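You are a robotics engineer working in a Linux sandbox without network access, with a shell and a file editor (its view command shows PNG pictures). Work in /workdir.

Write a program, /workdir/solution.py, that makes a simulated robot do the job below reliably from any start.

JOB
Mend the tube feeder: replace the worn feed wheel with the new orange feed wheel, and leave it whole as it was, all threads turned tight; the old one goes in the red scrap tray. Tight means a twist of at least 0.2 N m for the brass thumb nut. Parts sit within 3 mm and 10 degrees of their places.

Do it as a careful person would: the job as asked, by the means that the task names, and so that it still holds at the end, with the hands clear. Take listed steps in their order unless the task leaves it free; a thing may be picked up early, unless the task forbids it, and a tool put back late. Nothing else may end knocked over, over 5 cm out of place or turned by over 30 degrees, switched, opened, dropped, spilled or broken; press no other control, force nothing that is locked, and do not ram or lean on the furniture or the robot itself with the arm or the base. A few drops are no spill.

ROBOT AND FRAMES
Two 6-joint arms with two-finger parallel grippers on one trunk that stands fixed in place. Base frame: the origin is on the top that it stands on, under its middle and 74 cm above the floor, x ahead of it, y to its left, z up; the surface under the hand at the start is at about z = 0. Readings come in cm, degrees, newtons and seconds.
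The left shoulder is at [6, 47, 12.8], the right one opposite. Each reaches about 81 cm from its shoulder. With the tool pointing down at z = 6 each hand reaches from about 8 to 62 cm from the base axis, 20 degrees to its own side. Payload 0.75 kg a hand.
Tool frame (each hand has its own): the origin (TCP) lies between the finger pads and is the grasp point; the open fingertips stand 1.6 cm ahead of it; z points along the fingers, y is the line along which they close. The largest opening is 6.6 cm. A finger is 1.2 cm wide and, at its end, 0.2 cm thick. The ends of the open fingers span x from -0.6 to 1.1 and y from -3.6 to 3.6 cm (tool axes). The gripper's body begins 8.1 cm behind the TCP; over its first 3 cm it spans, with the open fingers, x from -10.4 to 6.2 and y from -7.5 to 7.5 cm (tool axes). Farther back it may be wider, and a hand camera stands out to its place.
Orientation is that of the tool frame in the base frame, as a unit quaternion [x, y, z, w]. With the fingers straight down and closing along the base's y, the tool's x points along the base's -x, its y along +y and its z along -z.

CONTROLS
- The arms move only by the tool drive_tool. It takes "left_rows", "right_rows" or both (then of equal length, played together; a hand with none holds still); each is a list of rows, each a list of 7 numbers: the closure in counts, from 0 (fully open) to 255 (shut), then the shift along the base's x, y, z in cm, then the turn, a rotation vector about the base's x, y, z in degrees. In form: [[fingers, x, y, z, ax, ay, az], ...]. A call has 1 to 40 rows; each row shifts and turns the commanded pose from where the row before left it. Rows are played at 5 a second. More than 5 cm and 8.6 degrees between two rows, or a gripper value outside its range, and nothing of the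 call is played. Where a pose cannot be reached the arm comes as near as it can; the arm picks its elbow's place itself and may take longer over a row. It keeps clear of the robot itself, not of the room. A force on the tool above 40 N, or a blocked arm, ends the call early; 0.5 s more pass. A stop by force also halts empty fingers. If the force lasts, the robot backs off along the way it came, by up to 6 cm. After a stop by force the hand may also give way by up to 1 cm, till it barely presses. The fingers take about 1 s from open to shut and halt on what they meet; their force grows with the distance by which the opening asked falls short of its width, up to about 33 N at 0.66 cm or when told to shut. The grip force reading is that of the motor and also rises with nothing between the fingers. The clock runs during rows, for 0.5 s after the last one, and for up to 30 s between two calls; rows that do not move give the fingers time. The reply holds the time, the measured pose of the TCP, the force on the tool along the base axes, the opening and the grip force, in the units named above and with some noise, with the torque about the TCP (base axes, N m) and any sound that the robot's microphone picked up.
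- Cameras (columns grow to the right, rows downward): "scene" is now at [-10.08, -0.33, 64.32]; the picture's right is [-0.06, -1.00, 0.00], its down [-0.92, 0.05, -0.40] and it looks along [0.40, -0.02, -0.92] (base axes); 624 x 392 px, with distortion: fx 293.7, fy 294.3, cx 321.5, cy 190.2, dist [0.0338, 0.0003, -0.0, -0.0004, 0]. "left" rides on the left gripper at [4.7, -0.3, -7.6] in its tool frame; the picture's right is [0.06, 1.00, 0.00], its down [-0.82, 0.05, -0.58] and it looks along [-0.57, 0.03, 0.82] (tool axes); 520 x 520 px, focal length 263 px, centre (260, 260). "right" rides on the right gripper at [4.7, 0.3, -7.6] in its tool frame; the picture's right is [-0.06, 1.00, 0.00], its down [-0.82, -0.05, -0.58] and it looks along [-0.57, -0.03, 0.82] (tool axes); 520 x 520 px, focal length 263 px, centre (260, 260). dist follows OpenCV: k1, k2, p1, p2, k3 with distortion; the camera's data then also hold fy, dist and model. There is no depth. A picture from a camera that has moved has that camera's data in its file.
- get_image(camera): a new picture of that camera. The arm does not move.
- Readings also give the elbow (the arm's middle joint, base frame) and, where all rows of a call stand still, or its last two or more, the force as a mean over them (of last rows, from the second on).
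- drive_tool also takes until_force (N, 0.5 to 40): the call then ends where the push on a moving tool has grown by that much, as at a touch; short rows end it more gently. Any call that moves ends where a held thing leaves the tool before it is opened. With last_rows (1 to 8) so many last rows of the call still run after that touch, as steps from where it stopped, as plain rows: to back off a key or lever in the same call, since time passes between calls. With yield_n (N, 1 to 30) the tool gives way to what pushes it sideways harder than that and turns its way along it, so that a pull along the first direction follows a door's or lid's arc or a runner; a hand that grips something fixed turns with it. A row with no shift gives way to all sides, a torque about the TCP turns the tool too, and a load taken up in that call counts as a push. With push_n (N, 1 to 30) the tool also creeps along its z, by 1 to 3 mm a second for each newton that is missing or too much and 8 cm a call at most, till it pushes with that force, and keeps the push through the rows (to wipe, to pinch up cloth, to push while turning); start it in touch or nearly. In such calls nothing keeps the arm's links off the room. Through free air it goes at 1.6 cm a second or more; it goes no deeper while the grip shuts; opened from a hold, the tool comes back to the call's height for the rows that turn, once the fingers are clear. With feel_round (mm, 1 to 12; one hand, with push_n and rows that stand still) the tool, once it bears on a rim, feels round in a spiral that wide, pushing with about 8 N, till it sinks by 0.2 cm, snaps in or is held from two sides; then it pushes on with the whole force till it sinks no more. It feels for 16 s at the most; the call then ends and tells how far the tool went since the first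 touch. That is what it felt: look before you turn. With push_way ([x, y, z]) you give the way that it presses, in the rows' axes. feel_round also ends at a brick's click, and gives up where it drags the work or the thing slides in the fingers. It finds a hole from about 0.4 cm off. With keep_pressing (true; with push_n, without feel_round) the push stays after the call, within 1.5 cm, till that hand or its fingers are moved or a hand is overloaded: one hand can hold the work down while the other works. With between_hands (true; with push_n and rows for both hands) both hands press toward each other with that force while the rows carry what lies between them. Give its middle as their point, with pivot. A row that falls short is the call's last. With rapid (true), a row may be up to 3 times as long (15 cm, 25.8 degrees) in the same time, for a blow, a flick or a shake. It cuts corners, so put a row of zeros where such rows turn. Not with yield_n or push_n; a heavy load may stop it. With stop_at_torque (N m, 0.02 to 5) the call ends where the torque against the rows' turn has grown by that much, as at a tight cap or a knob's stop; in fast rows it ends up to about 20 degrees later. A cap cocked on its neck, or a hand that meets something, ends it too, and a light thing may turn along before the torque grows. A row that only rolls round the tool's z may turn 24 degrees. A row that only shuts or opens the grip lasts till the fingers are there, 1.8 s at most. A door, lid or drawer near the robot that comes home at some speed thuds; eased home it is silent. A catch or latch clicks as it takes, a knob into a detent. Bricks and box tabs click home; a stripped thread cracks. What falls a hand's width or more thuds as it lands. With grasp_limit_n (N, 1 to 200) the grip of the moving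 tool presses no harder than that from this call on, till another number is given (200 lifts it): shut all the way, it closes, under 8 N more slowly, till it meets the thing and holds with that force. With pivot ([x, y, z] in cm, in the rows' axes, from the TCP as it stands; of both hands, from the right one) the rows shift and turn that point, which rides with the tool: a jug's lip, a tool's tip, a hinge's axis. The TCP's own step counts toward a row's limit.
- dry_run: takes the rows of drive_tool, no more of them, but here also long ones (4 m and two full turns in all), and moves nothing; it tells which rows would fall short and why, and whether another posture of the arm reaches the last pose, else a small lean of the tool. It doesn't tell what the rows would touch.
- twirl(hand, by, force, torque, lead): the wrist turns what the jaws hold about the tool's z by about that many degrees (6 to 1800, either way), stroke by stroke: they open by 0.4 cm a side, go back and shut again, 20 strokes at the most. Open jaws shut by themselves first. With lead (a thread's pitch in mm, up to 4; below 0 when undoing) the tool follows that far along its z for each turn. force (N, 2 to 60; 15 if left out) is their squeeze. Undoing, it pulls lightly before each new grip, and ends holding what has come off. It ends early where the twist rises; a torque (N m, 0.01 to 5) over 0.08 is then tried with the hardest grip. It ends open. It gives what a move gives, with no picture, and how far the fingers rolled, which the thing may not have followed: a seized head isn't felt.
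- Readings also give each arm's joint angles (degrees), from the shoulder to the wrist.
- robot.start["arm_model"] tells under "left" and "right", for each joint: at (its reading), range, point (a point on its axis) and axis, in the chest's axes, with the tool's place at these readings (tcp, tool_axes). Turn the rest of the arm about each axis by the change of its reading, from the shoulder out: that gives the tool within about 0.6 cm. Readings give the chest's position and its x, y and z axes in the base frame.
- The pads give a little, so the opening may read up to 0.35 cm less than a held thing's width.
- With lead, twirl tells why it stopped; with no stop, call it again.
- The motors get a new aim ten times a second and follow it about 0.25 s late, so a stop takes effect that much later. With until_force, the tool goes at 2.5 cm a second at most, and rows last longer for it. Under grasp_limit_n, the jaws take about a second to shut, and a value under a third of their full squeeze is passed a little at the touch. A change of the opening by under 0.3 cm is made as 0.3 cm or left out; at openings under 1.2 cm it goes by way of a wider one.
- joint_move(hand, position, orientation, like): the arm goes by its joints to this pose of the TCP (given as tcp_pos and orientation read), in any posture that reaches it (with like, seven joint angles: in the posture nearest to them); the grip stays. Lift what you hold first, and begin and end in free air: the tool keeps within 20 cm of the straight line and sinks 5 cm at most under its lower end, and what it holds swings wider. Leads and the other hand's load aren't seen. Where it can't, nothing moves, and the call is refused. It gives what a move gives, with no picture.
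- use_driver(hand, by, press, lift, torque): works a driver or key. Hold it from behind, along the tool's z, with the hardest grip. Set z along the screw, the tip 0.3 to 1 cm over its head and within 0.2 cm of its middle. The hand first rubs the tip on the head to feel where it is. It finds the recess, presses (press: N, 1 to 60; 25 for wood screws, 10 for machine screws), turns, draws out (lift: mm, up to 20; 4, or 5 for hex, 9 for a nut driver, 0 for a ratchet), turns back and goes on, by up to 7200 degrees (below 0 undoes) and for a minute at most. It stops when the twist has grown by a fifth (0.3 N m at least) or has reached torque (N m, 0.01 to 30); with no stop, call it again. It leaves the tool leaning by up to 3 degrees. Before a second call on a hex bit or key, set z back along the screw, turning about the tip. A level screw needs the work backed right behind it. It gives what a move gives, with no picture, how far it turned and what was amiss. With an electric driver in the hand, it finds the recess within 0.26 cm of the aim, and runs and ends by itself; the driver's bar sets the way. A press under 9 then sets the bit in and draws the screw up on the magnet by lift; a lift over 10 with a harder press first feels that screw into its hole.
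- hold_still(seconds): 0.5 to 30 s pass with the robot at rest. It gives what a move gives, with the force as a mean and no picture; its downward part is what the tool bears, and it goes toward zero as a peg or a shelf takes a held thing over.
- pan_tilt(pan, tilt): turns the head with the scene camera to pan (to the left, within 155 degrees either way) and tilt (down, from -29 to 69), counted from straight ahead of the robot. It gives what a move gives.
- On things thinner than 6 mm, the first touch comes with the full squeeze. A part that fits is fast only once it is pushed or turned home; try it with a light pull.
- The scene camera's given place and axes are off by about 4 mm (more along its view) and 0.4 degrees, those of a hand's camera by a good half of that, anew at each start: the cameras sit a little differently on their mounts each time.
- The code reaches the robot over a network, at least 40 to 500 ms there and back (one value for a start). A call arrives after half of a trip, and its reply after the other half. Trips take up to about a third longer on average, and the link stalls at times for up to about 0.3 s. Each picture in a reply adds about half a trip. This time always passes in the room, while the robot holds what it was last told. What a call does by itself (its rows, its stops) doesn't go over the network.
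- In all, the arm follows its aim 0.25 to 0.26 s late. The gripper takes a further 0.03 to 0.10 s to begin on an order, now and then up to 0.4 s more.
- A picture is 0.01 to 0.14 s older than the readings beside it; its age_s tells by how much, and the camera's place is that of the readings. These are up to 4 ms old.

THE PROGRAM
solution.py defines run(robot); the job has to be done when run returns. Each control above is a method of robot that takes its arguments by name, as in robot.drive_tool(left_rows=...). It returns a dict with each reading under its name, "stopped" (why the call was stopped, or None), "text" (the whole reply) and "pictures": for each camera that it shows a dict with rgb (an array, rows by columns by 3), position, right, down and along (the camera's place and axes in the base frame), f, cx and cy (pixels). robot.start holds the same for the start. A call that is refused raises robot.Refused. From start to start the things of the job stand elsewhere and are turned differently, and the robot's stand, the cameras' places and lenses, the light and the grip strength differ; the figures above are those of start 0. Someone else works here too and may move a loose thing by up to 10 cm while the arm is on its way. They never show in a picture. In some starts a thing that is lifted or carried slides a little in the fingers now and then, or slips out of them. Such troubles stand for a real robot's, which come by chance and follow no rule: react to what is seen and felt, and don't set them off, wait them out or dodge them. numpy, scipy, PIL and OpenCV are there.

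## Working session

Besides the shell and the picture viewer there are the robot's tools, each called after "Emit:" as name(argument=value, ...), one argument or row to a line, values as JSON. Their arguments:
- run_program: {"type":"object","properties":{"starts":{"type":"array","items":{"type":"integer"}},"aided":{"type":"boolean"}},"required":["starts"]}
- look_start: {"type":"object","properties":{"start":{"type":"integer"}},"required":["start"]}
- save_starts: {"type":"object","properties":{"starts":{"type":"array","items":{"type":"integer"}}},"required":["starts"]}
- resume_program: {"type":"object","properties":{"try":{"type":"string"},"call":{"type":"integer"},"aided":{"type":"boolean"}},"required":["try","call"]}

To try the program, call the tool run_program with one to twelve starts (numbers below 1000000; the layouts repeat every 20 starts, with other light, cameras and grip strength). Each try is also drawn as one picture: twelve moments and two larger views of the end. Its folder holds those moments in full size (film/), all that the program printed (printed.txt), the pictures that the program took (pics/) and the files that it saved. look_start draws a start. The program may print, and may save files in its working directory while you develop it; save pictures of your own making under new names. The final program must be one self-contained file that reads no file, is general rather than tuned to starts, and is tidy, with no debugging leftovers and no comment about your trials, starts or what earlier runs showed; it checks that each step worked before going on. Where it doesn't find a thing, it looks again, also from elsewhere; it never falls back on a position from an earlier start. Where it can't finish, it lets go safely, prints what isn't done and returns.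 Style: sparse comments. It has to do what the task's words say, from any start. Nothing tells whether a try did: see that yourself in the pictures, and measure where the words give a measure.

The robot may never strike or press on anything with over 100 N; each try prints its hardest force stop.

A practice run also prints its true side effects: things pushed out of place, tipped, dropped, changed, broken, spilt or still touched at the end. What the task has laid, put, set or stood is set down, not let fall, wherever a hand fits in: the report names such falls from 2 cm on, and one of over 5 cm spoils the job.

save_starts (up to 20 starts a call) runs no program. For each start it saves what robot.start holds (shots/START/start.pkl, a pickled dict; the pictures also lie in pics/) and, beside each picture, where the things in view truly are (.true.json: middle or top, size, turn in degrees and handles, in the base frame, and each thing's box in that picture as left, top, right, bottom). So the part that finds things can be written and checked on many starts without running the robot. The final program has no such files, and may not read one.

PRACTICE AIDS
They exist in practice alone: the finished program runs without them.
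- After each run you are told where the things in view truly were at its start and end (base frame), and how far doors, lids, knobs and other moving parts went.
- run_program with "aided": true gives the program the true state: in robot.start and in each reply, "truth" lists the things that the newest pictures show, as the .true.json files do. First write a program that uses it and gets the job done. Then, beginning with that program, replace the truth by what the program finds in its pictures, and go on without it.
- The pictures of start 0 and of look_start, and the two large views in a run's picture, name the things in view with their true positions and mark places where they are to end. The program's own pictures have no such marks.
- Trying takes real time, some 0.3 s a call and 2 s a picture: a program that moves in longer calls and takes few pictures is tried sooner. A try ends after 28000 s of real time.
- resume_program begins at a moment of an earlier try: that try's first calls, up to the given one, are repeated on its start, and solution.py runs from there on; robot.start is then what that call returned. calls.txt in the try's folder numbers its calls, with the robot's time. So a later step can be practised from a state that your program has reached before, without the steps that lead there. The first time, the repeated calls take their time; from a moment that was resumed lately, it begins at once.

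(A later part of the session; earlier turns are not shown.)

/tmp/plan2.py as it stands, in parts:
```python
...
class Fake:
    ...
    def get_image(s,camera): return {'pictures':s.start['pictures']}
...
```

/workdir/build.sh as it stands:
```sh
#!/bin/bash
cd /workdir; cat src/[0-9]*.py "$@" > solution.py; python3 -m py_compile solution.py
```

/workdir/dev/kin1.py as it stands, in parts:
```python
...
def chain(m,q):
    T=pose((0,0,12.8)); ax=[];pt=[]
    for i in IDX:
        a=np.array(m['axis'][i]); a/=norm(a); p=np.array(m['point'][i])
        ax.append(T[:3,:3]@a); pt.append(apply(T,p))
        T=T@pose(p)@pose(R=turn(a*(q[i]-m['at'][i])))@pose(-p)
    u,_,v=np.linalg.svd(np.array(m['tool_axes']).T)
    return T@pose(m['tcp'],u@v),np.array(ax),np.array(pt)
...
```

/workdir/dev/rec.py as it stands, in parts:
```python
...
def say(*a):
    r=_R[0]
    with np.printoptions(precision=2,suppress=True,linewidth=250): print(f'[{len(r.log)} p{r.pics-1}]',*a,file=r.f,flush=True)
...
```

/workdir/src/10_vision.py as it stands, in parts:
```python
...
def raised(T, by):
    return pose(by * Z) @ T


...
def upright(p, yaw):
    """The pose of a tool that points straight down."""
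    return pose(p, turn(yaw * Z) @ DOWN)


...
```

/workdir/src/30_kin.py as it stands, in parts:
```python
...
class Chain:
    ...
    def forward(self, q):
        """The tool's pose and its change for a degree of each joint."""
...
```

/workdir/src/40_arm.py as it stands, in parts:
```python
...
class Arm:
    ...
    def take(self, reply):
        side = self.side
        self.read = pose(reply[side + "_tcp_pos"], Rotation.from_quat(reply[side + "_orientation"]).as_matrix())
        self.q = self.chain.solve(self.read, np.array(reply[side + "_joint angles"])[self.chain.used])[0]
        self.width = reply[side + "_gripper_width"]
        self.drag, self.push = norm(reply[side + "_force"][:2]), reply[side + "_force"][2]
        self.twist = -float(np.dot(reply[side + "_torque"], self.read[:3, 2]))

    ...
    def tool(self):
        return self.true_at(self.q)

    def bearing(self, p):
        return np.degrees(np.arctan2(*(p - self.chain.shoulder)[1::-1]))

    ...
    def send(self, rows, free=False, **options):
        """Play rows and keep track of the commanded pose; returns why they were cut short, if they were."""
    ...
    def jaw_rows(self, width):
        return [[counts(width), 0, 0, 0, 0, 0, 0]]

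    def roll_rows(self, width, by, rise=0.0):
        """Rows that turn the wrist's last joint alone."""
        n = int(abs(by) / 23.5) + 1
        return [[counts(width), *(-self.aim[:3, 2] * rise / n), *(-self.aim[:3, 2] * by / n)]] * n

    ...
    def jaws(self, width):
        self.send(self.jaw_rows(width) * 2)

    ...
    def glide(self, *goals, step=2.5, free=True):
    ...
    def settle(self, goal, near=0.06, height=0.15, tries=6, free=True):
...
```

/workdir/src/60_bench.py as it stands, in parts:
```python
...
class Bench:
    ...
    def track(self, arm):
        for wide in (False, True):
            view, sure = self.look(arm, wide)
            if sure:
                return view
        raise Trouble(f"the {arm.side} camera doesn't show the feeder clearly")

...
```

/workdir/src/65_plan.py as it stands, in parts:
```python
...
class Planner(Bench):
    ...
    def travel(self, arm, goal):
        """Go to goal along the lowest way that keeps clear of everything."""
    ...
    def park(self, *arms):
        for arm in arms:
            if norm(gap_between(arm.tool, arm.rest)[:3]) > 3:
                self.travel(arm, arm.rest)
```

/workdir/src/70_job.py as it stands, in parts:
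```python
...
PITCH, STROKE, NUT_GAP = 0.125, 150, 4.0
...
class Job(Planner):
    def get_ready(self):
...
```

```bash
cd /workdir; cat src/20_models.py src/25_find.py
```

```text
# ---------------------------------------------------------------- shapes (cm)

BRIGHT, DARK, PLAIN = (0.33, 0.33, 0.33), (-0.33, -0.33, -0.33), (0, 0, 0)
METAL, BLACK = (0.7, 0.15, 0.15), (0, -0.5, -0.5)
ORANGE, BRASS, RED = (0.8, 0, -0.8), (0.5, 0.3, -0.8), (0.6, -0.4, -0.4)

FINGER = np.array([(0.91, 0.02, 1.64), (-0.08, 0.0, 1.55), (-2.6, 0.7, -5.3), (1.95, 2.6, -3.85)])
FINGER_HULLS = ([(0.91, 0, 1.66), (-0.1, 0, 1.58), (-2.8, 0.7, -5.8), (-2.2, 0.6, -6.6), (2.1, 0.8, -4.0), (2.1, 3.0, -4.6), (-2.5, 3, -6)],
                [(2.15, 0.7, -3.7), (2.15, 3.9, -3.7), (2.6, 0.7, -4.6), (2.6, 3.9, -4.6), (-2.8, 0.7, -6.0), (-2.8, 6, -6.0), (-2.8, 0.7, -7), (1.5, 0.7, -7), (1.5, 6, -6.5)])


def finger_edges(width):
    rows = []
    for side in (1, -1):
        near, far, knee, heel = (FINGER + (0, width / 2, 0)) * (1, side, 1)
        rows += [line(near + 0.1 * (far - near), near + 0.9 * (far - near), side * Y, DARK, 0.12),
                 line(far + 0.03 * (knee - far), far + 0.8 * (knee - far), side * Y, DARK, 0.2),
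                 line(near + 0.03 * (heel - near), near + 0.7 * (heel - near), -X, DARK, 0.17)]
    return np.vstack(rows)


def mask_out(pic, T, points, margin):
    Q = apply(T, points)
    a, b = Q[Q[:, 2] > 1][:, None], Q[Q[:, 2] <= 1]
    if not len(a):
        return
    cuts = a + (b - a) * (a[..., 2:] - 1) / (a[..., 2:] - b[:, 2:])
    hull = cv2.convexHull(np.rint(pic.pixels(np.vstack([a[:, 0], cuts.reshape(-1, 3)]))).astype(np.int32))
    cv2.fillConvexPoly(pic.free, hull, 0)
    cv2.polylines(pic.free, [hull], True, 0, 2 * margin)


def mask_fingers(pic, mount, width):
    for side in (1, -1):
        for hull in FINGER_HULLS:
            mask_out(pic, inv(mount), (np.array(hull) + (0, width / 2, 0)) * (1, side, 1), 4)


# The feeder's frame: origin on the table under its middle, y along the bridge, the motor toward +x.
POST, SHAFT, DECK = 8.0, 2.3, 5.0
BODY = [((-4.15, -9.66, 4.6), (4.15, 9.66, DECK)), ((-4, -9.5, 0), (4, 9.5, 4.7)), ((4, -6.4, 0.5), (11, -2.6, 4.3)),
        ((2.9, -0.38, 5), (4.1, 0.38, 6.3)), ((-4.1, -0.38, 5), (-2.9, 0.38, 6.3))]


def feeder_edges(eye, good, parts):
    """good: the y of the wheel that stays; parts: the loose parts that are on the feeder."""
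    rows = [polygon(rectangle(4.153, 9.665, DECK), METAL), flanks((6, -4.5, 2.37), (9.5, -4.5, 2.37), 2.08, eye, BLACK),
            circle((0, good, 7.6), 2.2, ORANGE), flanks((0, good, 7.7), (0, good, 9.1), 1.0, eye, DARK, 0.15)]
    corners = np.array(rectangle(4.51, 11.81, 0.0))
    for a, b in zip(corners, np.roll(corners, -1, 0)):
        inward = np.cross(Z, b - a) / norm(b - a)
        rows.append(line(a, b, Z, BLACK) if (eye - a) @ inward < 0 else line(a + 0.77 * Z, b + 0.77 * Z, inward, BLACK))
    rows += [polygon(hexagon(np.array(p), 0.63), BRIGHT, 0.2) for p in rectangle(3.61, 10.91, 1.19)]
    boxes, rods = list(BODY), [(0, good, 2.17, 5.6, 7.6), (0, good, 1.0, 7.6, 9.2)]
    for s in (1, -1):
        rows += [flanks((3.5 * s - 0.5, 0, 6.54), (3.5 * s + 0.5, 0, 6.54), 0.44, eye, BRASS, 0.2),
                 flanks((0, POST * s, 5.2), (0, POST * s, 9.2), 0.79, eye, PLAIN)]
        rods.append((0, POST * s, 0.78, DECK, 9.3))
    for part in parts:
        x, y, z = part.home if part.where == "feeder" else (*part.home[:2], part.place[2, 3])
        if part.shape is BRIDGE:
            boxes.append(((-1.37, -9.46, z - 0.5), (1.37, 9.46, z + 0.5)))
            if not part.handled:
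                rows.append(polygon(rectangle(1.366, 9.462, 10.3), PLAIN))
        elif part.shape is NUT:
            if part.where == "feeder":
                rows += [circle((x, y, z + 1), 1.352, BRASS), circle((x, y, z + 1), 0.493, DARK, 20)]
            rods += [(x, y, 1.35, z - 0.3, z + 1), (x, y, 0.8, z - 1, z - 0.3)]
        else:
            rods.append((x, y, part.shape.radius - 0.03, z - part.shape.half[2], z + part.shape.half[2]))
    E = np.vstack(rows)
    return E[~hidden(E[:, :3], eye, boxes, rods)]


def drum(eye, radius, foot, top, tint, rim=None, n=48):
    """The outline of a cylinder along z and the rim of the end that faces the eye."""
    rows = [flanks(foot * Z, top * Z, radius, eye, tint, 0.15)]
    for z, facing in ((top, eye[2] > top), (foot, eye[2] < foot)):
        E = circle(z * Z, rim or radius, tint, n)
        near = ((eye - E[:, :3]) * E[:, 6:9]).sum(1) < 0
        if facing:
            E[near, 9:] = 0
        rows.append(E if facing else E[near])
    return np.vstack(rows)


def nut_edges(eye):
    E = [drum(eye, 1.39, -0.3, 1.0, BRASS, 1.36), drum(eye, 0.75, -1.0, -0.3, BRASS, n=24)]
    if abs(eye[2]) > 1:
        E.append(circle(np.sign(eye[2]) * Z, 0.493, DARK, 24))
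    E = np.vstack(E)
    return E[~hidden(E[:, :3], eye, rods=[(0, 0, 1.35, -0.3, 1.0), (0, 0, 0.75, -1.0, -0.2)])]


def spacer_edges(eye):
    E = [drum(eye, 1.0, -0.8, 0.8, DARK, 0.98, 40)]
    if abs(eye[2]) > 0.8:
        E.append(circle(np.sign(eye[2]) * 0.8 * Z, 0.5, PLAIN, 20))
    return np.vstack(E)


def wheel_edges(eye, tint=ORANGE):
    E = [drum(eye, 2.2, -1.0, 1.0, tint, 2.18, 64)]
    if abs(eye[2]) > 1:
        E.append(circle(np.sign(eye[2]) * Z, 1.2, (0, 0.3, 0.7), 40))
    return np.vstack(E)


def worn_edges(eye):
    return wheel_edges(eye, BLACK)


def bore_turn(pic, T):
    """How far a wheel's six-sided bore is turned from having its flats toward x."""
    x, y = np.meshgrid(*2 * [np.arange(-1.2, 1.21, 0.03)])
    face = pic.colours(pic.pixels(apply(T, np.dstack([x, y, np.full_like(x, np.sign(inv(T)[2, 3]))])))).mean(2)
    gy, gx = np.gradient(cv2.GaussianBlur(face, (0, 0), 0.7))
    slopes = (gx + 1j * gy)[(np.hypot(x, y) < 1.0) & (np.hypot(x, y) > 0.45) & (gx * x + gy * y > 0)]
    return np.degrees(np.angle((abs(slopes) ** 2 * np.exp(6j * np.angle(slopes))).sum())) / 6


def bridge_edges(eye):
    corners = np.array(rectangle(1.38, 9.48, 0.5))
    rows = [polygon(corners, PLAIN, 0.25)] + [circle((0, y, 0.5), 0.55, PLAIN, 24) for y in (-POST, -SHAFT, SHAFT, POST)]
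    return np.vstack(rows)


def tray_edges(eye):
    corners = np.array(rectangle(5.5, 6.5, 1.5))
    sides = [(a, b, np.cross(Z, b - a) / norm(b - a)) for a, b in zip(corners, np.roll(corners, -1, 0))]
    return np.vstack([line(0.9 * a + 0.1 * b, 0.1 * a + 0.9 * b, inward, RED) for a, b, inward in sides])


# The leaflet's frame: origin in the middle of its lower edge, y along that edge; it leans toward +x.
SHEET = np.array([(0, 21, 0), (0, -21, 0), (13.4, -21, 26.5), (13.4, 21, 26.5)])


def leaflet_edges(eye):
    middle = SHEET.mean(0)
    return np.vstack([line(a, b, (middle - (a + b) / 2) / 15, BRIGHT, 0.6) for a, b in zip(SHEET, np.roll(SHEET, -1, 0))])


def ramp(value, low, high):
    return np.clip((value - low) / (high - low), 0, 1)


# How well a pixel suits a thing, from its log colour against the table's: redder, yellower, lighter.
COLOURS = {
    "table": lambda r, y, l: ramp(abs(r), 0.2, 0.12) * ramp(abs(y), 0.14, 0.07),
    "other": lambda r, y, l: np.maximum(ramp(abs(r), 0.1, 0.18), ramp(abs(y), 0.07, 0.14)),
    "orange": lambda r, y, l: ramp(r, 0.3, 0.5) * ramp(y, 0.14, 0.28) * ramp(y - r, 0.3, 0.1) * ramp(r + l, -0.1, 0.1),
    "brown": lambda r, y, l: ramp(r, 0.2, 0.35) * ramp(y, 0.03, 0.12) * ramp(y - r, 0.1, -0.05) * ramp(r + l, 0.35, 0.1),
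    "brass": lambda r, y, l: ramp(r, 0.1, 0.2) * ramp(y - 0.6 * r + 0.5 * np.maximum(l - 0.2, 0), 0.05, 0.25),
    "red": lambda r, y, l: ramp(r, 0.4, 0.65) * ramp(y - 0.2 * r, 0.1, 0),
    "black": lambda r, y, l: ramp(l, -0.25, -0.55) * ramp(r, 0.05, 0.13) * ramp(r, 0.55, 0.4) * ramp(abs(y), 0.25, 0.15),
    "pale": lambda r, y, l: ramp(r, 0.08, 0.17) * ramp(r, 0.55, 0.4) * ramp(abs(y), 0.25, 0.15) * ramp(l, -0.5, -0.2),
}


def outline(half, radius, z, gap):
    """Points round a rectangle with rounded corners, about gap apart."""
    points = []
    for k, corner in enumerate(rectangle(*half[:2], z)):
        a = np.radians(90 * k + np.linspace(0, 90, int(radius / gap * 1.6) + 2))
        points.append(corner + radius * np.c_[np.cos(a), np.sin(a), 0 * a])
    points = np.vstack(points)
    return np.vstack([np.linspace(a, b, int(np.ceil(norm(b - a) / gap - 1e-6)), endpoint=False)
                      for a, b in zip(points, np.roll(points, -1, 0))])


class Shape:
    """An upright prism with rounded corners. hold: how far over its middle the TCP takes it; pin: the top of its pin."""

    def __init__(self, edges, colour, half, radius, face, period=0, hold=0.0, pin=0.0):
        self.edges, self.colour, self.half, self.radius = edges, colour, np.array(half, float), radius
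        self.period, self.hold, self.pin = period, hold, pin
        self.width = 2 * (half[0] + radius)
        gap = 0.6 + 0.12 * half[1]
        self.face = outline(np.maximum(self.half - face, 0), max(radius - face, 0), half[2], gap)
        self.ring = outline(half, radius + 0.5 + 0.5 * half[2], 0, 1.3 * gap)
        self.hull = np.vstack([outline(half, radius, z, 1.2) for z in (-half[2], half[2])])

    def fit(self, pic, T, spreads, slack):
        fit = fit_edges(pic, T, self.edges, spreads, slack)
        return fit._replace(pose=spun(fit.pose, bore_turn(pic, fit.pose))) if self is WHEEL else fit


NUT = Shape(nut_edges, "brass", (0, 0, 1), 1.4, 0.45, hold=1.25, pin=11.2)
BRIDGE = Shape(bridge_edges, "pale", (1.4, 9.5, 0.5), 0, 0.5, period=180, hold=1.4, pin=11.2)
SPACER = Shape(spacer_edges, "black", (0, 0, 0.8), 1.0, 0.35, hold=1.1, pin=10.4)
WORN = Shape(worn_edges, "brown", (0, 0, 1), 2.2, 0.5, hold=1.0, pin=10.4)
WHEEL = Shape(wheel_edges, "orange", (0, 0, 1), 2.2, 0.5, period=60, hold=1.0, pin=10.4)
TRAY = Shape(tray_edges, "red", (4.5, 5.5, 1.5), 1.0, 0.7, period=180)
FEEDER = Shape(None, "other", (4.15, 9.66, 2.5), 0, 0.6, period=180)
FEEDER.ring = outline((4.5, 11.8), 1.5, -1, 2.0)


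# ---------------------------------------------------------------- finding things on the table

BENCH = (-4, 52), (-48, 48)


def grid(xs, ys, step, z):
    x, y = np.meshgrid(np.arange(*xs, step), np.arange(*ys, step))
    return np.c_[x.ravel(), y.ravel(), np.full(x.size, z)]


class View:
    """A picture with the camera's best known pose, and its colours against the table's."""

    def __init__(self, pic, cam):
        self.pic, self.cam = pic, cam
        logs = np.log(pic.soft + 8)
        tones = np.dstack([logs[..., 0] - logs[..., 1], logs[..., 1] - logs[..., 2], logs[..., 1]])
        samples, seen = self.sample(tones, grid(*BENCH, 1.0, 0))
        samples = samples[seen & (abs(samples[:, 1]) < 0.3)]
        teal = samples[samples[:, 0] < np.percentile(samples[:, 0], 20) + 0.08] if len(samples) else tones[0]
        self.tones = np.moveaxis(tones - np.median(teal, 0), 2, 0)
        self.maps = {}

    def sample(self, image, P):
        Q = apply(inv(self.cam), P)
        uv = self.pic.pixels(Q)
        u, v = (np.clip(np.rint(uv[..., i]), 0, image.shape[1 - i] - 1).astype(int) for i in (0, 1))
        return image[v, u], (self.pic.free[v, u] > 0) & (Q[..., 2] > 2)

    def mean(self, colour, P, unseen=0.0, least=0.35):
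        """How well each row of points suits a colour; rows that hardly show get unseen."""
        if colour not in self.maps:
            self.maps[colour] = COLOURS[colour](*self.tones)
        values, seen = self.sample(self.maps[colour], P)
        return np.where(seen.mean(-1) > least, (values * seen).sum(-1) / np.maximum(seen.sum(-1), 1), unseen)

    def hide(self, points, margin=1):
        mask_out(self.pic, inv(self.cam), points, margin)

    def scan(self, shape, places, keep=3):
        """The likeliest poses of an upright thing among these places, as (score, pose)."""
        inner = shape.face if shape.half[1] == 0 else shape.face[::4] * (0.5, 0.1, 1)
        places = places[self.mean(shape.colour, places[:, None] + inner) > 0.3]
        yaws = np.arange(0, 180, 5.0) if shape.half[1] else [0.0]
        scores = np.zeros((len(places), len(yaws)))
        for k, yaw in enumerate(yaws):
            face, ring = (places[:, None] + points @ turn(yaw * Z).T for points in (shape.face, shape.ring))
            scores[:, k] = self.mean(shape.colour, face) * self.mean("table", ring, 0.5)
        found = []
        while len(found) < keep and scores.size and scores.max() > 0.2:
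            i, k = np.unravel_index(scores.argmax(), scores.shape)
            near = norm(places - places[i], axis=1) < shape.width * 0.7
            peak = near & (scores[:, k] > scores[i, k] - 0.04)
            found.append((scores[i, k], pose(places[peak].mean(0), turn(yaws[k] * Z))))
            scores[near] = 0
        return found

    def fit(self, edges, T, slack, spreads=(4, 2.5, 1.5, 1, 0.7), about=(0, 0, 0)):
        fit = fit_edges(self.pic, inv(self.cam) @ T, edges, spreads, slack, about)
        return fit._replace(pose=self.cam @ fit.pose)

    def locate(self, shape, T, slack, reach=0.15):
        """Fit a thing that is within about reach (cm) of a pose."""
        px = self.pic.f[0] / norm(T[:3, 3] - self.cam[:3, 3])
        spreads = [s for s in (14, 10, 7, 4, 2.5, 1.5) if s < reach * px] + [1, 0.7]
        fit = shape.fit(self.pic, inv(self.cam) @ T, spreads, slack)
        return fit._replace(pose=self.cam @ fit.pose)

    def find(self, shape, last=None, radius=100):
        """The pose of a thing that stands on the table within radius of its last pose, or None."""
        places = grid(*BENCH, 0.6 if shape.half[1] else 0.3, shape.half[2])
        if last is not None:
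            places = places[norm(places[:, :2] - last[:2, 3], axis=1) < radius]
        best, found = 0.0, None
        starts = [T for _, T in self.scan(shape, places)]
        if shape is TRAY:
            starts += [spun(T, 90) for T in starts]
        for T in starts + ([] if last is None else [level(last, shape.half[2])]):
            fit = self.locate(shape, T, (0.7, 0.7, 0.25, 1, 1, 10), 0.9 if shape is TRAY else 0.42)
            score = self.mean(shape.colour, apply(fit.pose, shape.face)) * self.mean("table", apply(fit.pose, shape.ring), 0.5)
            say("  find", shape.colour, round(score, 2), round(fit.share, 2), int(fit.count), fit.pose[:3, 3], round(yaw_of(fit.pose), 1))
            if score > 0.3 and fit.share > 0.42 and score * fit.share > best:
                best, found = score * fit.share, level(fit.pose)
        if found is None or last is None:
            return found
        change = yaw_of(found) - yaw_of(last)
        return spun(found, (wrap(change, shape.period) if shape.period else 0) - change)

    def leaflet(self):
        up = SHEET[3] - SHEET[0]
        inside = np.array([(0, y, 0) + s * up for y in (-20, -10, 0, 10, 20) for s in (0.03, 0.3, 0.6)])
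        outside = np.array([(-1.5, y, 0) for y in np.linspace(-20, 20, 9)] + [(1, y, 2) for y in (-22.5, -22.5, 22.5, 22.5)])
        places, found = grid((10, 75), (-45, 45), 1.0, 0), []
        for yaw in range(-45, 46, 3):
            a, b = (places[:, None] + points @ turn(yaw * Z).T for points in (inside, outside))
            scores = self.mean("pale", a) * self.mean("table", b)
            found.append((scores.max(), pose(places[scores.argmax()], turn(yaw * Z))))
        found = [T for score, T in sorted(found, key=lambda x: -x[0])[:12] if score > 0.4]
        if not found:
            return None
        return level(best_of(self.fit(leaflet_edges, T, (1.5, 1.5, 0.2, 0.5, 0.5, 3)) for T in found).pose, 0)
```

```bash
cd /workdir; cat > dev/t_tw.py <<'EOF'


def mend(self):
    self.get_ready()
    R = self.robot
    for part, arm in zip(self.parts[:2], self.arms):
        home = self.home(part); middle = arm.bearing(home[:3, 3])
        def nut():
            R.get_image(camera=arm.side)
            return [round(t['yaw']) for t in R.truth if 'nut' in t['name'] and abs(t['centre'][1] - home[1, 3]) < 2]
        def regrip(hold, yaw=100):
            arm.send(arm.jaw_rows(NUT_GAP) + arm.roll_rows(NUT_GAP, middle + yaw - arm.yaw))
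            self.track(arm)
            arm.settle(upright(home[:3, 3] + hold * Z, arm.yaw), 0.08, 0.1)
        def twirl(t, **k):
            y = arm.yaw
            o = R.twirl(hand=arm.side, by=360, force=60, torque=t, **k)
            arm.take(o); arm.aim = arm.chain.forward(arm.q + arm.sag)[0]
            say("TW", t, o['text'].split('fingers rolled')[-1].replace('\n', ' | '), 'yaw', round(y), round(arm.yaw), 'w', arm.width, arm.tool[:3, 3] - home[:3, 3], nut())
        arm.jaws(NUT_GAP)
        self.travel(arm, upright(home[:3, 3] + 3 * Z, 0)); self.track(arm)
        arm.settle(upright(home[:3, 3] + 1.25 * Z, 0)); self.track(arm)
        regrip(1.15, 0); arm.jaws(0); arm.send(arm.roll_rows(0, 100)); say("loosened", nut())
        for t in ((0.1, 0.15, 0.2, 0.25, 0.3, 0.35, 0.4, 0.5) if arm.sign > 0 else (0.3, 0.3, 0.35, 0.35, 0.4)):
            regrip(1.15)
            twirl(t, **({} if arm.sign > 0 else dict(lead=1.25)))
        arm.jaws(NUT_GAP)
        arm.glide(raised(arm.tool, 3))
        self.park(arm)
Job.mend = mend
EOF
./build.sh dev/rec.py dev/t_tw.py
```

```text
(no output)
```

Emit:
run_program(
  starts=[22,33],
  aided=true,
)

```text
start 22: the program ran to its end; ended at 508 s after 139 calls; force stops 0; side effects: none; picture: runs/013_start22/film.png
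truly, at the start (base frame, cm): orange feed wheel middle [10.1, 21.9, 1.0], turned 2.0 degrees; orange feed wheel middle [13.0, -2.3, 6.6], turned -90.0 degrees; bearing bridge middle [13.0, 0.0, 9.8], turned -90.0 degrees; brass thumb nut middle [13.0, 8.0, 11.3], turned -90.0 degrees; brass thumb nut middle [13.0, -8.0, 11.3], turned -90.0 degrees; worn feed wheel middle [13.0, 2.3, 6.6], turned -90.0 degrees; scrap top [15.0, -27.0, 0.4], turned -90.0 degrees; leaflet middle [46.8, -11.6, 13.3], turned -103.0 degrees; red scrap tray middle [15.0, -27.0, 1.5], turned -90.0 degrees
truly, at the end (base frame, cm): orange feed wheel middle [10.1, 21.9, 1.0], turned 2.0 degrees; orange feed wheel middle [13.0, -2.3, 6.6], turned -90.0 degrees; bearing bridge middle [13.0, 0.0, 9.8], turned -90.0 degrees; brass thumb nut middle [13.0, 8.0, 11.3], turned -116.0 degrees; brass thumb nut middle [13.0, -8.0, 11.3], turned -115.0 degrees; worn feed wheel middle [13.0, 2.3, 6.6], turned -90.0 degrees; scrap top [15.0, -27.0, 0.4], turned -90.0 degrees; red scrap tray middle [15.0, -27.0, 1.5], turned -90.0 degrees; leaflet middle [46.8, -11.6, 13.3], turned -103.0 degrees
The feeder is mended.

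start 33: the program ran to its end; ended at 354 s after 136 calls; force stops 2, the hardest at 60 N; side effects: none; picture: runs/013_start33/film.png
truly, at the start (base frame, cm): orange feed wheel middle [32.9, 6.0, 1.0], turned 1.0 degrees; orange feed wheel middle [18.0, 2.7, 6.6], turned -90.0 degrees; bearing bridge middle [18.0, 5.0, 9.8], turned -90.0 degrees; brass thumb nut middle [18.0, 13.0, 11.3], turned -90.0 degrees; brass thumb nut middle [18.0, -3.0, 11.3], turned -90.0 degrees; worn feed wheel middle [18.0, 7.3, 6.6], turned -90.0 degrees; scrap top [20.0, -22.0, 0.4], turned -90.0 degrees; leaflet middle [47.2, 9.6, 13.3], turned -92.0 degrees; red scrap tray middle [20.0, -22.0, 1.5], turned -90.0 degrees
truly, at the end (base frame, cm): orange feed wheel middle [32.9, 6.0, 1.0], turned 1.0 degrees; orange feed wheel middle [18.0, 2.7, 6.6], turned -90.0 degrees; bearing bridge middle [18.0, 5.0, 9.8], turned -90.0 degrees; brass thumb nut middle [18.0, 13.0, 11.3], turned -115.0 degrees; brass thumb nut middle [18.0, -3.0, 11.3], turned -114.0 degrees; worn feed wheel middle [18.0, 7.3, 6.6], turned -90.0 degrees; scrap top [20.0, -22.0, 0.4], turned -90.0 degrees; red scrap tray middle [20.0, -22.0, 1.5], turned -90.0 degrees; leaflet middle [47.2, 9.6, 13.3], turned -92.0 degrees
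Stopped: the right arm was stopped: stopped in row 6 (right hand): the force on the tool passed its limit at 41 N (the readings are from after the stop); the commanded pose is now the measured one.
Not done: the left thumb nut is not refitted.
Not done: the right thumb nut is not refitted.
Not done: the bridge is not refitted.
Not done: the spacer is not refitted.
Not done: the worn wheel is not in the tray.
Not done: the new wheel is not refitted.
```

```bash
cd /workdir; for s in 22 33; do echo "=== $s"; grep "TW\|loosened\|STOP" runs/013_start$s/log.txt | cut -c1-260; done
```

```text
=== 22
[37 p11] loosened [10]
[41 p12] twirl STOPPED the twist at the wrist rose to the torque asked for
[42 p13] TW 0.1 : 104.0 | strokes: 3 | stopped: the twist at the wrist rose to the torque asked for yaw 20 -42 w 6.57 [-0.14  0.02  0.92] [-113]
[46 p14] twirl STOPPED the twist at the wrist rose to the torque asked for
[47 p15] TW 0.15 : 0.0 | strokes: 2 | stopped: the twist at the wrist rose to the torque asked for yaw 20 16 w 6.29 [-0.01  0.04  0.91] [-113]
[51 p16] twirl STOPPED the twist at the wrist rose to the torque asked for
[52 p17] TW 0.2 : 0.0 | strokes: 2 | stopped: the twist at the wrist rose to the torque asked for yaw 20 13 w 6.29 [-0.03  0.06  1.25] [-112]
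[56 p18] twirl STOPPED the twist at the wrist rose to the torque asked for
[57 p19] TW 0.25 : 20.0 | strokes: 2 | stopped: the twist at the wrist rose to the torque asked for yaw 20 0 w 6.29 [-0.08  0.04  1.01] [-112]
[62 p20] twirl STOPPED the twist at the wrist rose to the torque asked for
[63 p21] TW 0.3 : 18.0 | strokes: 2 | stopped: the twist at the wrist rose to the torque asked for yaw 20 -32 w 6.35 [-0.44  0.29  1.21] [-112]
[68 p22] twirl STOPPED the twist at the wrist rose to the torque asked for
[69 p23] TW 0.35 : 30.0 | strokes: 2 | stopped: the twist at the wrist rose to the torque asked for yaw 19 48 w 6.29 [0.13 0.18 1.1 ] [-112]
[75 p24] twirl STOPPED the twist at the wrist rose to the torque asked for
[76 p25] TW 0.4 : 12.0 | strokes: 2 | stopped: the twist at the wrist rose to the torque asked for yaw 21 9 w 6.39 [-0.04  0.03  1.12] [-108]
[81 p26] twirl STOPPED the grip shut on nothing
[82 p27] TW 0.5 : 181.0 | strokes: 4 | stopped: the grip shut on nothing yaw 20 -161 w 2.88 [0.28 0.24 0.53] [-116]
[99 p31] loosened [10]
[103 p32] twirl STOPPED the twist at the wrist rose to the torque asked for
[104 p33] TW 0.3 : 198.0 | strokes: 3 | stopped: the twist at the wrist rose to the torque asked for yaw 180 42 w 6.57 [0.21 0.28 1.05] [-112]
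[112 p34] twirl STOPPED the twist at the wrist rose to the torque asked for
[113 p35] TW 0.3 : 39.0 | strokes: 2 | stopped: the twist at the wrist rose to the torque asked for yaw 180 115 w 4.19 [-0.02 -0.16  1.1 ] [-112]
[118 p36] twirl STOPPED the twist at the wrist rose to the torque asked for
[119 p37] TW 0.35 : 13.0 | strokes: 2 | stopped: the twist at the wrist rose to the torque asked for yaw 180 141 w 4.19 [ 0.09 -0.11  1.2 ] [-112]
[127 p38] twirl STOPPED the twist at the wrist rose to the torque asked for
[128 p39] TW 0.35 : 35.0 | strokes: 2 | stopped: the twist at the wrist rose to the torque asked for yaw 180 145 w 6.57 [ 0.5  -0.31  1.12] [-113]
[134 p40] twirl STOPPED the twist at the wrist rose to the torque asked for
[135 p41] TW 0.4 : 62.0 | strokes: 2 | stopped: the twist at the wrist rose to the torque asked for yaw 179 90 w 4.15 [ 0.   -0.37  1.24] [-115]
=== 33
[38 p11] loosened [10]
[43 p12] twirl STOPPED the twist at the wrist rose to the torque asked for
[44 p13] TW 0.1 : 104.0 | strokes: 3 | stopped: the twist at the wrist rose to the torque asked for yaw 30 -35 w 6.26 [ 0.05 -0.    1.14] [-104]
[50 p14] twirl STOPPED the twist at the wrist rose to the torque asked for
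[51 p15] TW 0.15 : 0.0 | strokes: 2 | stopped: the twist at the wrist rose to the torque asked for yaw 28 -3 w 4.19 [0.17 0.03 1.19] [-104]
[57 p16] twirl STOPPED the twist at the wrist rose to the torque asked for
[58 p17] TW 0.2 : 0.0 | strokes: 2 | stopped: the twist at the wrist rose to the torque asked for yaw 29 16 w 6.59 [0.03 0.02 1.09] [-107]
[67 p18] twirl STOPPED the twist at the wrist rose to the torque asked for
[68 p19] TW 0.25 : 5.0 | strokes: 2 | stopped: the twist at the wrist rose to the torque asked for yaw 29 9 w 6.26 [-0.06  0.01  1.23] [-103]
[77 p20] twirl STOPPED the twist at the wrist rose to the torque asked for
[78 p21] TW 0.3 : 5.0 | strokes: 2 | stopped: the twist at the wrist rose to the torque asked for yaw 29 10 w 4.16 [-0.01  0.04  1.36] [-107]
[87 p22] twirl STOPPED the twist at the wrist rose to the torque asked for
[88 p23] TW 0.35 : 55.0 | strokes: 2 | stopped: the twist at the wrist rose to the torque asked for yaw 29 33 w 6.56 [-0.67 -0.33  1.25] [-107]
[92 p24] twirl STOPPED the twist at the wrist rose to the torque asked for
[93 p25] TW 0.4 : 204.0 | strokes: 3 | stopped: the twist at the wrist rose to the torque asked for yaw 31 -119 w 6.59 [0.38 0.36 1.24] [-115]
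[102 p26] twirl STOPPED the grip shut on nothing
[103 p27] TW 0.5 : 60.0 | strokes: 2 | stopped: the grip shut on nothing yaw 29 -62 w 1.78 [-0.68  1.42  0.76] [-115]
[122 p31] loosened [10]
[130 p32] twirl STOPPED the grip shut on nothing
[131 p33] TW 0.3 : 177.0 | strokes: 2 | stopped: the grip shut on nothing yaw 175 -49 w 0.0 [-1.96  1.03  1.43] [-114]
[132 p33] drive_tool STOPPED stopped in row 8 (right hand): the force on the tool passed its limit at 60 N (the readings are from after the stop); the commanded pose is now the measured one
[134 p34] drive_tool STOPPED stopped in row 6 (right hand): the force on the tool passed its limit at 41 N (the readings are from after the stop); the commanded pose is now the measured one
```

```bash
cd /workdir; cat > dev/t_tw.py <<'EOF'


def mend(self):
    self.get_ready()
    R = self.robot
    for part, arm in zip(self.parts[:2], self.arms):
        home = self.home(part); middle = arm.bearing(home[:3, 3])
        def nut():
            R.get_image(camera=arm.side)
            return [round(t['yaw']) for t in R.truth if 'nut' in t['name'] and abs(t['centre'][1] - home[1, 3]) < 2]
        def regrip(hold, yaw=100):
            arm.send(arm.jaw_rows(NUT_GAP) + arm.roll_rows(NUT_GAP, middle + yaw - arm.yaw))
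            arm.settle(upright(home[:3, 3] + hold * Z, arm.yaw), 0.08, 0.1)
        arm.jaws(NUT_GAP)
        self.travel(arm, upright(home[:3, 3] + 3 * Z, 0)); self.track(arm)
        arm.settle(upright(home[:3, 3] + 1.25 * Z, 0)); self.track(arm)
        regrip(1.15, 0); self.track(arm); regrip(1.15, 0); arm.jaws(0); arm.send(arm.roll_rows(0, 100)); say("loosened", nut())
        regrip(1.15, 100); self.track(arm); regrip(1.15, 100)
        y = arm.yaw
        st = arm.send(arm.jaw_rows(0) + arm.roll_rows(0, -250, -0.1), stop_at_torque=0.1)
        say("TW seat", round(y - arm.yaw), nut())
        mode = (int(self.feeder[0, 3] + 0.5) // 5 + (arm.sign > 0)) % 2
        for k in range(9):
            regrip(1.15 if k < 6 else 0.8, 40)
            if k in (0, 6):
                self.track(arm); regrip(1.15 if k < 6 else 0.8, 40)
            rows = arm.roll_rows(0, -23) * 2 if mode else arm.roll_rows(0, -8) * 5
            try:
                arm.send(arm.jaw_rows(0) * 2 + rows)
            except Lost:
                say("TW lost")
            say("TW", "fast" if mode else "slow", k, 'twist', arm.twist, 'drag', round(arm.drag, 1), 'w', arm.width, arm.tool[:3, 3] - home[:3, 3], nut())
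        arm.jaws(NUT_GAP)
        arm.glide(raised(arm.tool, 3))
        self.park(arm)
Job.mend = mend
EOF
./build.sh dev/rec.py dev/t_tw.py
```

```text
(no output)
```

Emit:
run_program(
  starts=[22,33,30,23],
  aided=true,
)

```text
start 22: the program ran to its end; ended at 265 s after 174 calls; force stops 0; side effects: none; picture: runs/014_start22/film.png
truly, at the start (base frame, cm): orange feed wheel middle [10.1, 21.9, 1.0], turned 2.0 degrees; orange feed wheel middle [13.0, -2.3, 6.6], turned -90.0 degrees; bearing bridge middle [13.0, 0.0, 9.8], turned -90.0 degrees; brass thumb nut middle [13.0, 8.0, 11.3], turned -90.0 degrees; brass thumb nut middle [13.0, -8.0, 11.3], turned -90.0 degrees; worn feed wheel middle [13.0, 2.3, 6.6], turned -90.0 degrees; scrap top [15.0, -27.0, 0.4], turned -90.0 degrees; leaflet middle [46.8, -11.6, 13.3], turned -103.0 degrees; red scrap tray middle [15.0, -27.0, 1.5], turned -90.0 degrees
truly, at the end (base frame, cm): orange feed wheel middle [10.1, 21.9, 1.0], turned 2.0 degrees; orange feed wheel middle [13.0, -2.3, 6.6], turned -90.0 degrees; bearing bridge middle [13.0, 0.0, 9.8], turned -90.0 degrees; brass thumb nut middle [13.0, 8.0, 11.3], turned -119.0 degrees; brass thumb nut middle [13.0, -8.0, 11.3], turned -119.0 degrees; worn feed wheel middle [13.0, 2.3, 6.6], turned -90.0 degrees; scrap top [15.0, -27.0, 0.4], turned -90.0 degrees; red scrap tray middle [15.0, -27.0, 1.5], turned -90.0 degrees; leaflet middle [46.8, -11.6, 13.3], turned -103.0 degrees
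The feeder is mended.

start 33: the program ran to its end; ended at 255 s after 203 calls; force stops 0; side effects: none; picture: runs/014_start33/film.png
truly, at the start (base frame, cm): orange feed wheel middle [32.9, 6.0, 1.0], turned 1.0 degrees; orange feed wheel middle [18.0, 2.7, 6.6], turned -90.0 degrees; bearing bridge middle [18.0, 5.0, 9.8], turned -90.0 degrees; brass thumb nut middle [18.0, 13.0, 11.3], turned -90.0 degrees; brass thumb nut middle [18.0, -3.0, 11.3], turned -90.0 degrees; worn feed wheel middle [18.0, 7.3, 6.6], turned -90.0 degrees; scrap top [20.0, -22.0, 0.4], turned -90.0 degrees; leaflet middle [47.2, 9.6, 13.3], turned -92.0 degrees; red scrap tray middle [20.0, -22.0, 1.5], turned -90.0 degrees
truly, at the end (base frame, cm): orange feed wheel middle [32.9, 6.0, 1.0], turned 1.0 degrees; orange feed wheel middle [18.0, 2.7, 6.6], turned -90.0 degrees; bearing bridge middle [18.0, 5.0, 9.8], turned -90.0 degrees; brass thumb nut middle [18.0, 13.0, 11.3], turned -117.0 degrees; brass thumb nut middle [18.0, -3.0, 11.3], turned -121.0 degrees; worn feed wheel middle [18.0, 7.3, 6.6], turned -90.0 degrees; scrap top [20.0, -22.0, 0.4], turned -90.0 degrees; red scrap tray middle [20.0, -22.0, 1.5], turned -90.0 degrees; leaflet middle [47.2, 9.6, 13.3], turned -92.0 degrees
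The feeder is mended.

start 30: the program ran to its end; ended at 273 s after 205 calls; force stops 0; side effects: none; picture: runs/014_start30/film.png
truly, at the start (base frame, cm): orange feed wheel middle [30.8, 23.2, 1.0], turned 100.0 degrees; orange feed wheel middle [28.0, -2.3, 6.6], turned -90.0 degrees; bearing bridge middle [28.0, 0.0, 9.8], turned -90.0 degrees; brass thumb nut middle [28.0, 8.0, 11.3], turned -90.0 degrees; brass thumb nut middle [28.0, -8.0, 11.3], turned -90.0 degrees; worn feed wheel middle [28.0, 2.3, 6.6], turned -90.0 degrees; scrap top [30.0, -27.0, 0.4], turned -90.0 degrees; leaflet middle [54.6, 12.9, 13.3], turned -71.0 degrees; red scrap tray middle [30.0, -27.0, 1.5], turned -90.0 degrees
truly, at the end (base frame, cm): orange feed wheel middle [30.8, 23.2, 1.0], turned 100.0 degrees; orange feed wheel middle [28.0, -2.3, 6.6], turned -90.0 degrees; bearing bridge middle [28.0, 0.0, 9.8], turned -90.0 degrees; brass thumb nut middle [28.0, 8.0, 11.3], turned -115.0 degrees; brass thumb nut middle [28.0, -8.0, 11.3], turned -120.0 degrees; worn feed wheel middle [28.0, 2.3, 6.6], turned -90.0 degrees; scrap top [30.0, -27.0, 0.4], turned -90.0 degrees; red scrap tray middle [30.0, -27.0, 1.5], turned -90.0 degrees
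The feeder is mended.

start 23: the program ran to its end; ended at 254 s after 200 calls; force stops 0; side effects: none; picture: runs/014_start23/film.png
truly, at the start (base frame, cm): orange feed wheel middle [36.3, 23.2, 1.0], turned 163.0 degrees; orange feed wheel middle [23.0, 2.7, 6.6], turned -90.0 degrees; bearing bridge middle [23.0, 5.0, 9.8], turned -90.0 degrees; brass thumb nut middle [23.0, 13.0, 11.3], turned -90.0 degrees; brass thumb nut middle [23.0, -3.0, 11.3], turned -90.0 degrees; worn feed wheel middle [23.0, 7.3, 6.6], turned -90.0 degrees; scrap top [25.0, -22.0, 0.4], turned -90.0 degrees; red scrap tray middle [25.0, -22.0, 1.5], turned -90.0 degrees; leaflet middle [55.1, -5.3, 13.3], turned -69.0 degrees
truly, at the end (base frame, cm): orange feed wheel middle [36.3, 23.2, 1.0], turned 163.0 degrees; orange feed wheel middle [23.0, 2.7, 6.6], turned -90.0 degrees; bearing bridge middle [23.0, 5.0, 9.8], turned -90.0 degrees; brass thumb nut middle [23.0, 13.0, 11.3], turned -115.0 degrees; brass thumb nut middle [23.0, -3.0, 11.3], turned -116.0 degrees; worn feed wheel middle [23.0, 7.3, 6.6], turned -90.0 degrees; scrap top [25.0, -22.0, 0.4], turned -90.0 degrees; red scrap tray middle [25.0, -22.0, 1.5], turned -90.0 degrees
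The feeder is mended.
```

```bash
cd /workdir; for s in 22 33 30 23; do echo "=== $s"; grep "TW\|loosened" runs/014_start$s/log.txt | cut -c1-200; done
```

```text
=== 22
[43 p11] loosened [9]
[49 p13] TW seat 120 [-118]
[58 p15] TW fast 0 twist 0.2931612015629437 drag 1.1 w 2.67 [ 0.08 -0.11  1.1 ] [-118]
[61 p16] TW fast 1 twist 0.31239039914282346 drag 2.3 w 2.67 [ 0.08 -0.22  1.09] [-118]
[64 p17] TW fast 2 twist 0.3479259058491014 drag 2.6 w 2.67 [ 0.07 -0.14  1.11] [-118]
[67 p18] TW fast 3 twist 0.33864512695651483 drag 1.7 w 2.67 [ 0.05 -0.17  1.06] [-118]
[70 p19] TW fast 4 twist 0.2983182327119982 drag 2.9 w 2.7 [ 0.09 -0.17  1.06] [-118]
[73 p20] TW fast 5 twist 0.3134080843381559 drag 3.5 w 2.7 [ 0.09 -0.2   1.06] [-118]
[79 p22] TW fast 6 twist 0.36709526634737466 drag 4.9 w 2.7 [0.07 0.04 0.68] [-119]
[83 p23] TW fast 7 twist 0.3177298926159326 drag 1.1 w 2.7 [ 0.07 -0.22  0.85] [-119]
[87 p24] TW fast 8 twist 0.32584539355451053 drag 4.3 w 2.6 [0.01 0.52 0.89] [-119]
[109 p28] loosened [10]
[118 p30] TW seat 116 [-95]
[126 p32] TW slow 0 twist 0.31847162249075517 drag 3.2 w 2.7 [-0.07  0.    1.07] [-110]
[130 p33] TW slow 1 twist 0.34936540126919735 drag 5.3 w 2.7 [-0.08 -0.07  1.1 ] [-111]
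[135 p34] TW slow 2 twist 0.37041495750549625 drag 2.4 w 2.7 [-0.02  0.16  1.08] [-111]
[140 p35] TW slow 3 twist 0.38887163356004717 drag 2.2 w 2.67 [-0.11 -0.36  1.14] [-112]
[147 p36] TW slow 4 twist 0.3005361380927795 drag 1.4 w 2.7 [-0.07 -0.05  1.02] [-112]
[152 p37] TW slow 5 twist 0.6609884887189446 drag 6.4 w 2.48 [-0.19 -0.79  1.12] [-118]
[161 p39] TW slow 6 twist 0.4625711852956342 drag 5.9 w 2.48 [-0.18 -0.75  0.89] [-118]
[166 p40] TW slow 7 twist 0.5676189781750988 drag 8.9 w 2.48 [-0.19 -0.7   0.93] [-119]
[170 p41] TW slow 8 twist 0.5320722220334952 drag 8.7 w 2.48 [-0.2  -0.75  0.72] [-119]
=== 33
[47 p11] loosened [9]
[52 p13] TW seat 110 [-101]
[64 p15] TW slow 0 twist 0.33921840083065424 drag 5.1 w 2.67 [-0.08  0.24  0.99] [-114]
[72 p16] TW slow 1 twist 0.34895091363812264 drag 2.0 w 2.65 [-0.06  0.27  1.11] [-114]
[81 p17] TW slow 2 twist 0.299214865202821 drag 5.7 w 2.67 [-0.07  0.28  1.23] [-114]
[87 p18] TW slow 3 twist 0.35927722746535634 drag 2.4 w 2.65 [-0.08  0.25  1.08] [-115]
[92 p19] TW slow 4 twist 0.36000696440150165 drag 1.4 w 2.7 [0.03 0.02 1.21] [-115]
[95 p20] TW slow 5 twist 0.5091022801759293 drag 8.3 w 2.67 [-0.06  0.18  1.25] [-116]
[103 p22] TW slow 6 twist 0.45967130022884667 drag 3.5 w 2.7 [-0.06  0.14  0.81] [-116]
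[106 p23] TW slow 7 twist 0.46 drag 1.4 w 2.67 [-0.05  0.19  0.86] [-116]
[112 p24] TW slow 8 twist 0.4199428605154358 drag 4.7 w 2.67 [-0.07  0.17  0.75] [-117]
[134 p28] loosened [9]
[147 p30] TW seat 116 [-96]
[155 p32] TW fast 0 twist 0.4343064089115341 drag 0.7 w 2.7 [-0.08  0.07  1.27] [-112]
[160 p33] TW fast 1 twist 0.4923788216258328 drag 4.0 w 2.7 [-0.13 -0.17  1.24] [-113]
[164 p34] TW fast 2 twist 0.3994989706108909 drag 0.8 w 2.73 [-0.06  0.04  0.96] [-114]
[172 p35] TW fast 3 twist 0.4190073812063668 drag 6.0 w 2.73 [-0.05  0.02  1.12] [-114]
[177 p36] TW fast 4 twist 0.32093302768725235 drag 1.2 w 2.67 [-0.18 -0.27  1.22] [-115]
[182 p37] TW fast 5 twist 0.4610050803844378 drag 5.8 w 2.7 [-0.05  0.08  1.14] [-116]
[192 p39] TW fast 6 twist 0.4908301866420328 drag 9.1 w 2.4 [-0.37 -0.83  0.76] [-118]
[195 p40] TW fast 7 twist 0.47254004382314474 drag 1.1 w 2.7 [-0.07 -0.05  0.9 ] [-119]
[199 p41] TW fast 8 twist 0.44139922345358173 drag 12.0 w 2.4 [-0.39 -0.86  0.66] [-121]
=== 30
[43 p11] loosened [10]
[49 p13] TW seat 109 [-99]
[59 p15] TW slow 0 twist 0.423377321373387 drag 1.4 w 2.71 [-0.02  0.04  1.33] [-111]
[64 p16] TW slow 1 twist 0.4908818891969473 drag 1.5 w 2.71 [-0.01  0.07  0.95] [-112]
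[70 p17] TW slow 2 twist 0.460474914929413 drag 8.7 w 2.68 [-0.02  0.08  1.11] [-112]
[79 p18] TW slow 3 twist 0.4279984052789662 drag 4.9 w 2.71 [ 0.08 -0.08  1.48] [-113]
[88 p19] TW slow 4 twist 0.4372606817359458 drag 2.8 w 2.68 [-0.03  0.07  1.19] [-113]
[91 p20] TW slow 5 twist 0.38733041794465106 drag 4.1 w 2.68 [-0.05  0.13  1.07] [-114]
[99 p22] TW slow 6 twist 0.35903386907291224 drag 3.5 w 2.68 [0.   0.09 0.82] [-114]
[105 p23] TW slow 7 twist 0.5226833972780258 drag 5.7 w 2.68 [0.04 0.   0.77] [-115]
[110 p24] TW slow 8 twist 0.40966394618341007 drag 0.4 w 2.71 [-0.08  0.17  0.81] [-115]
[137 p28] loosened [10]
[150 p30] TW seat 107 [-97]
[157 p32] TW fast 0 twist 0.47791556936874713 drag 7.2 w 2.68 [-0.26 -0.3   1.16] [-117]
[160 p33] TW fast 1 twist 0.37930763807990564 drag 5.7 w 2.71 [-0.1  -0.05  1.17] [-117]
[163 p34] TW fast 2 twist 0.32885057241413784 drag 6.9 w 2.68 [-0.1  -0.05  1.22] [-118]
[171 p35] TW fast 3 twist 0.19238720049268865 drag 3.0 w 2.64 [-0.28 -0.32  1.12] [-118]
[177 p36] TW fast 4 twist 0.24786659734754382 drag 2.2 w 2.62 [-0.33 -0.37  1.07] [-118]
[181 p37] TW fast 5 twist 0.3501492192539037 drag 4.2 w 2.73 [0.   0.04 1.22] [-118]
[189 p39] TW fast 6 twist 0.49878930470161575 drag 11.1 w 2.68 [-0.22 -0.24  0.82] [-120]
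[194 p40] TW fast 7 twist 0.42036521280084455 drag 3.9 w 2.68 [-0.28 -0.31  0.78] [-120]
[201 p41] TW fast 8 twist 0.3388855082274057 drag 6.6 w 2.73 [-0.01  0.06  0.78] [-120]
=== 23
[36 p11] loosened [10]
[47 p13] TW seat 115 [-100]
[54 p15] TW fast 0 twist 0.3100556159061492 drag 2.0 w 2.72 [ 0.12 -0.14  1.07] [-112]
[58 p16] TW fast 1 twist 0.3198184293599845 drag 5.8 w 2.74 [ 0.05 -0.03  1.09] [-112]
[61 p17] TW fast 2 twist 0.3297256081093246 drag 4.4 w 2.72 [ 0.06 -0.07  1.12] [-112]
[65 p18] TW fast 3 twist 0.31037601636174983 drag 6.0 w 2.74 [0.02 0.03 1.17] [-113]
[68 p19] TW fast 4 twist 0.33982161091716423 drag 2.8 w 2.69 [-0.05  0.29  1.18] [-113]
[73 p20] TW fast 5 twist 0.3403926898050761 drag 4.3 w 2.72 [ 0.09 -0.07  1.05] [-113]
[80 p22] TW fast 6 twist 0.429587953724772 drag 2.3 w 2.66 [-0.05  0.27  0.68] [-114]
[85 p23] TW fast 7 twist 0.38016161826182404 drag 1.4 w 2.72 [ 0.08 -0.06  0.73] [-115]
[94 p24] TW fast 8 twist 0.35004702235059826 drag 0.9 w 2.72 [0.05 0.01 0.97] [-115]
[119 p28] loosened [9]
[129 p30] TW seat 106 [-96]
[142 p32] TW slow 0 twist 0.4618308860232736 drag 1.2 w 2.69 [-0.13 -0.16  1.22] [-112]
[145 p33] TW slow 1 twist 0.23685707205253706 drag 3.9 w 2.66 [-0.14 -0.17  1.15] [-112]
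[154 p34] TW slow 2 twist 0.5160244084134532 drag 5.3 w 2.69 [-0.11 -0.15  1.27] [-113]
[159 p35] TW slow 3 twist 0.46930237323851437 drag 2.7 w 2.69 [-0.15 -0.16  1.13] [-114]
[165 p36] TW slow 4 twist 0.47106683313425257 drag 1.3 w 2.69 [-0.12 -0.14  1.2 ] [-114]
[172 p37] TW slow 5 twist 0.5329211902211278 drag 1.6 w 2.69 [-0.13 -0.12  1.13] [-115]
[181 p39] TW slow 6 twist 0.4641844704582949 drag 0.1 w 2.69 [-0.07 -0.11  0.84] [-115]
[187 p40] TW slow 7 twist 0.46378380647824835 drag 3.7 w 2.72 [-0.09 -0.11  0.92] [-116]
[196 p41] TW slow 8 twist 0.4017856835420992 drag 3.2 w 2.72 [0.04 0.25 1.29] [-116]
```

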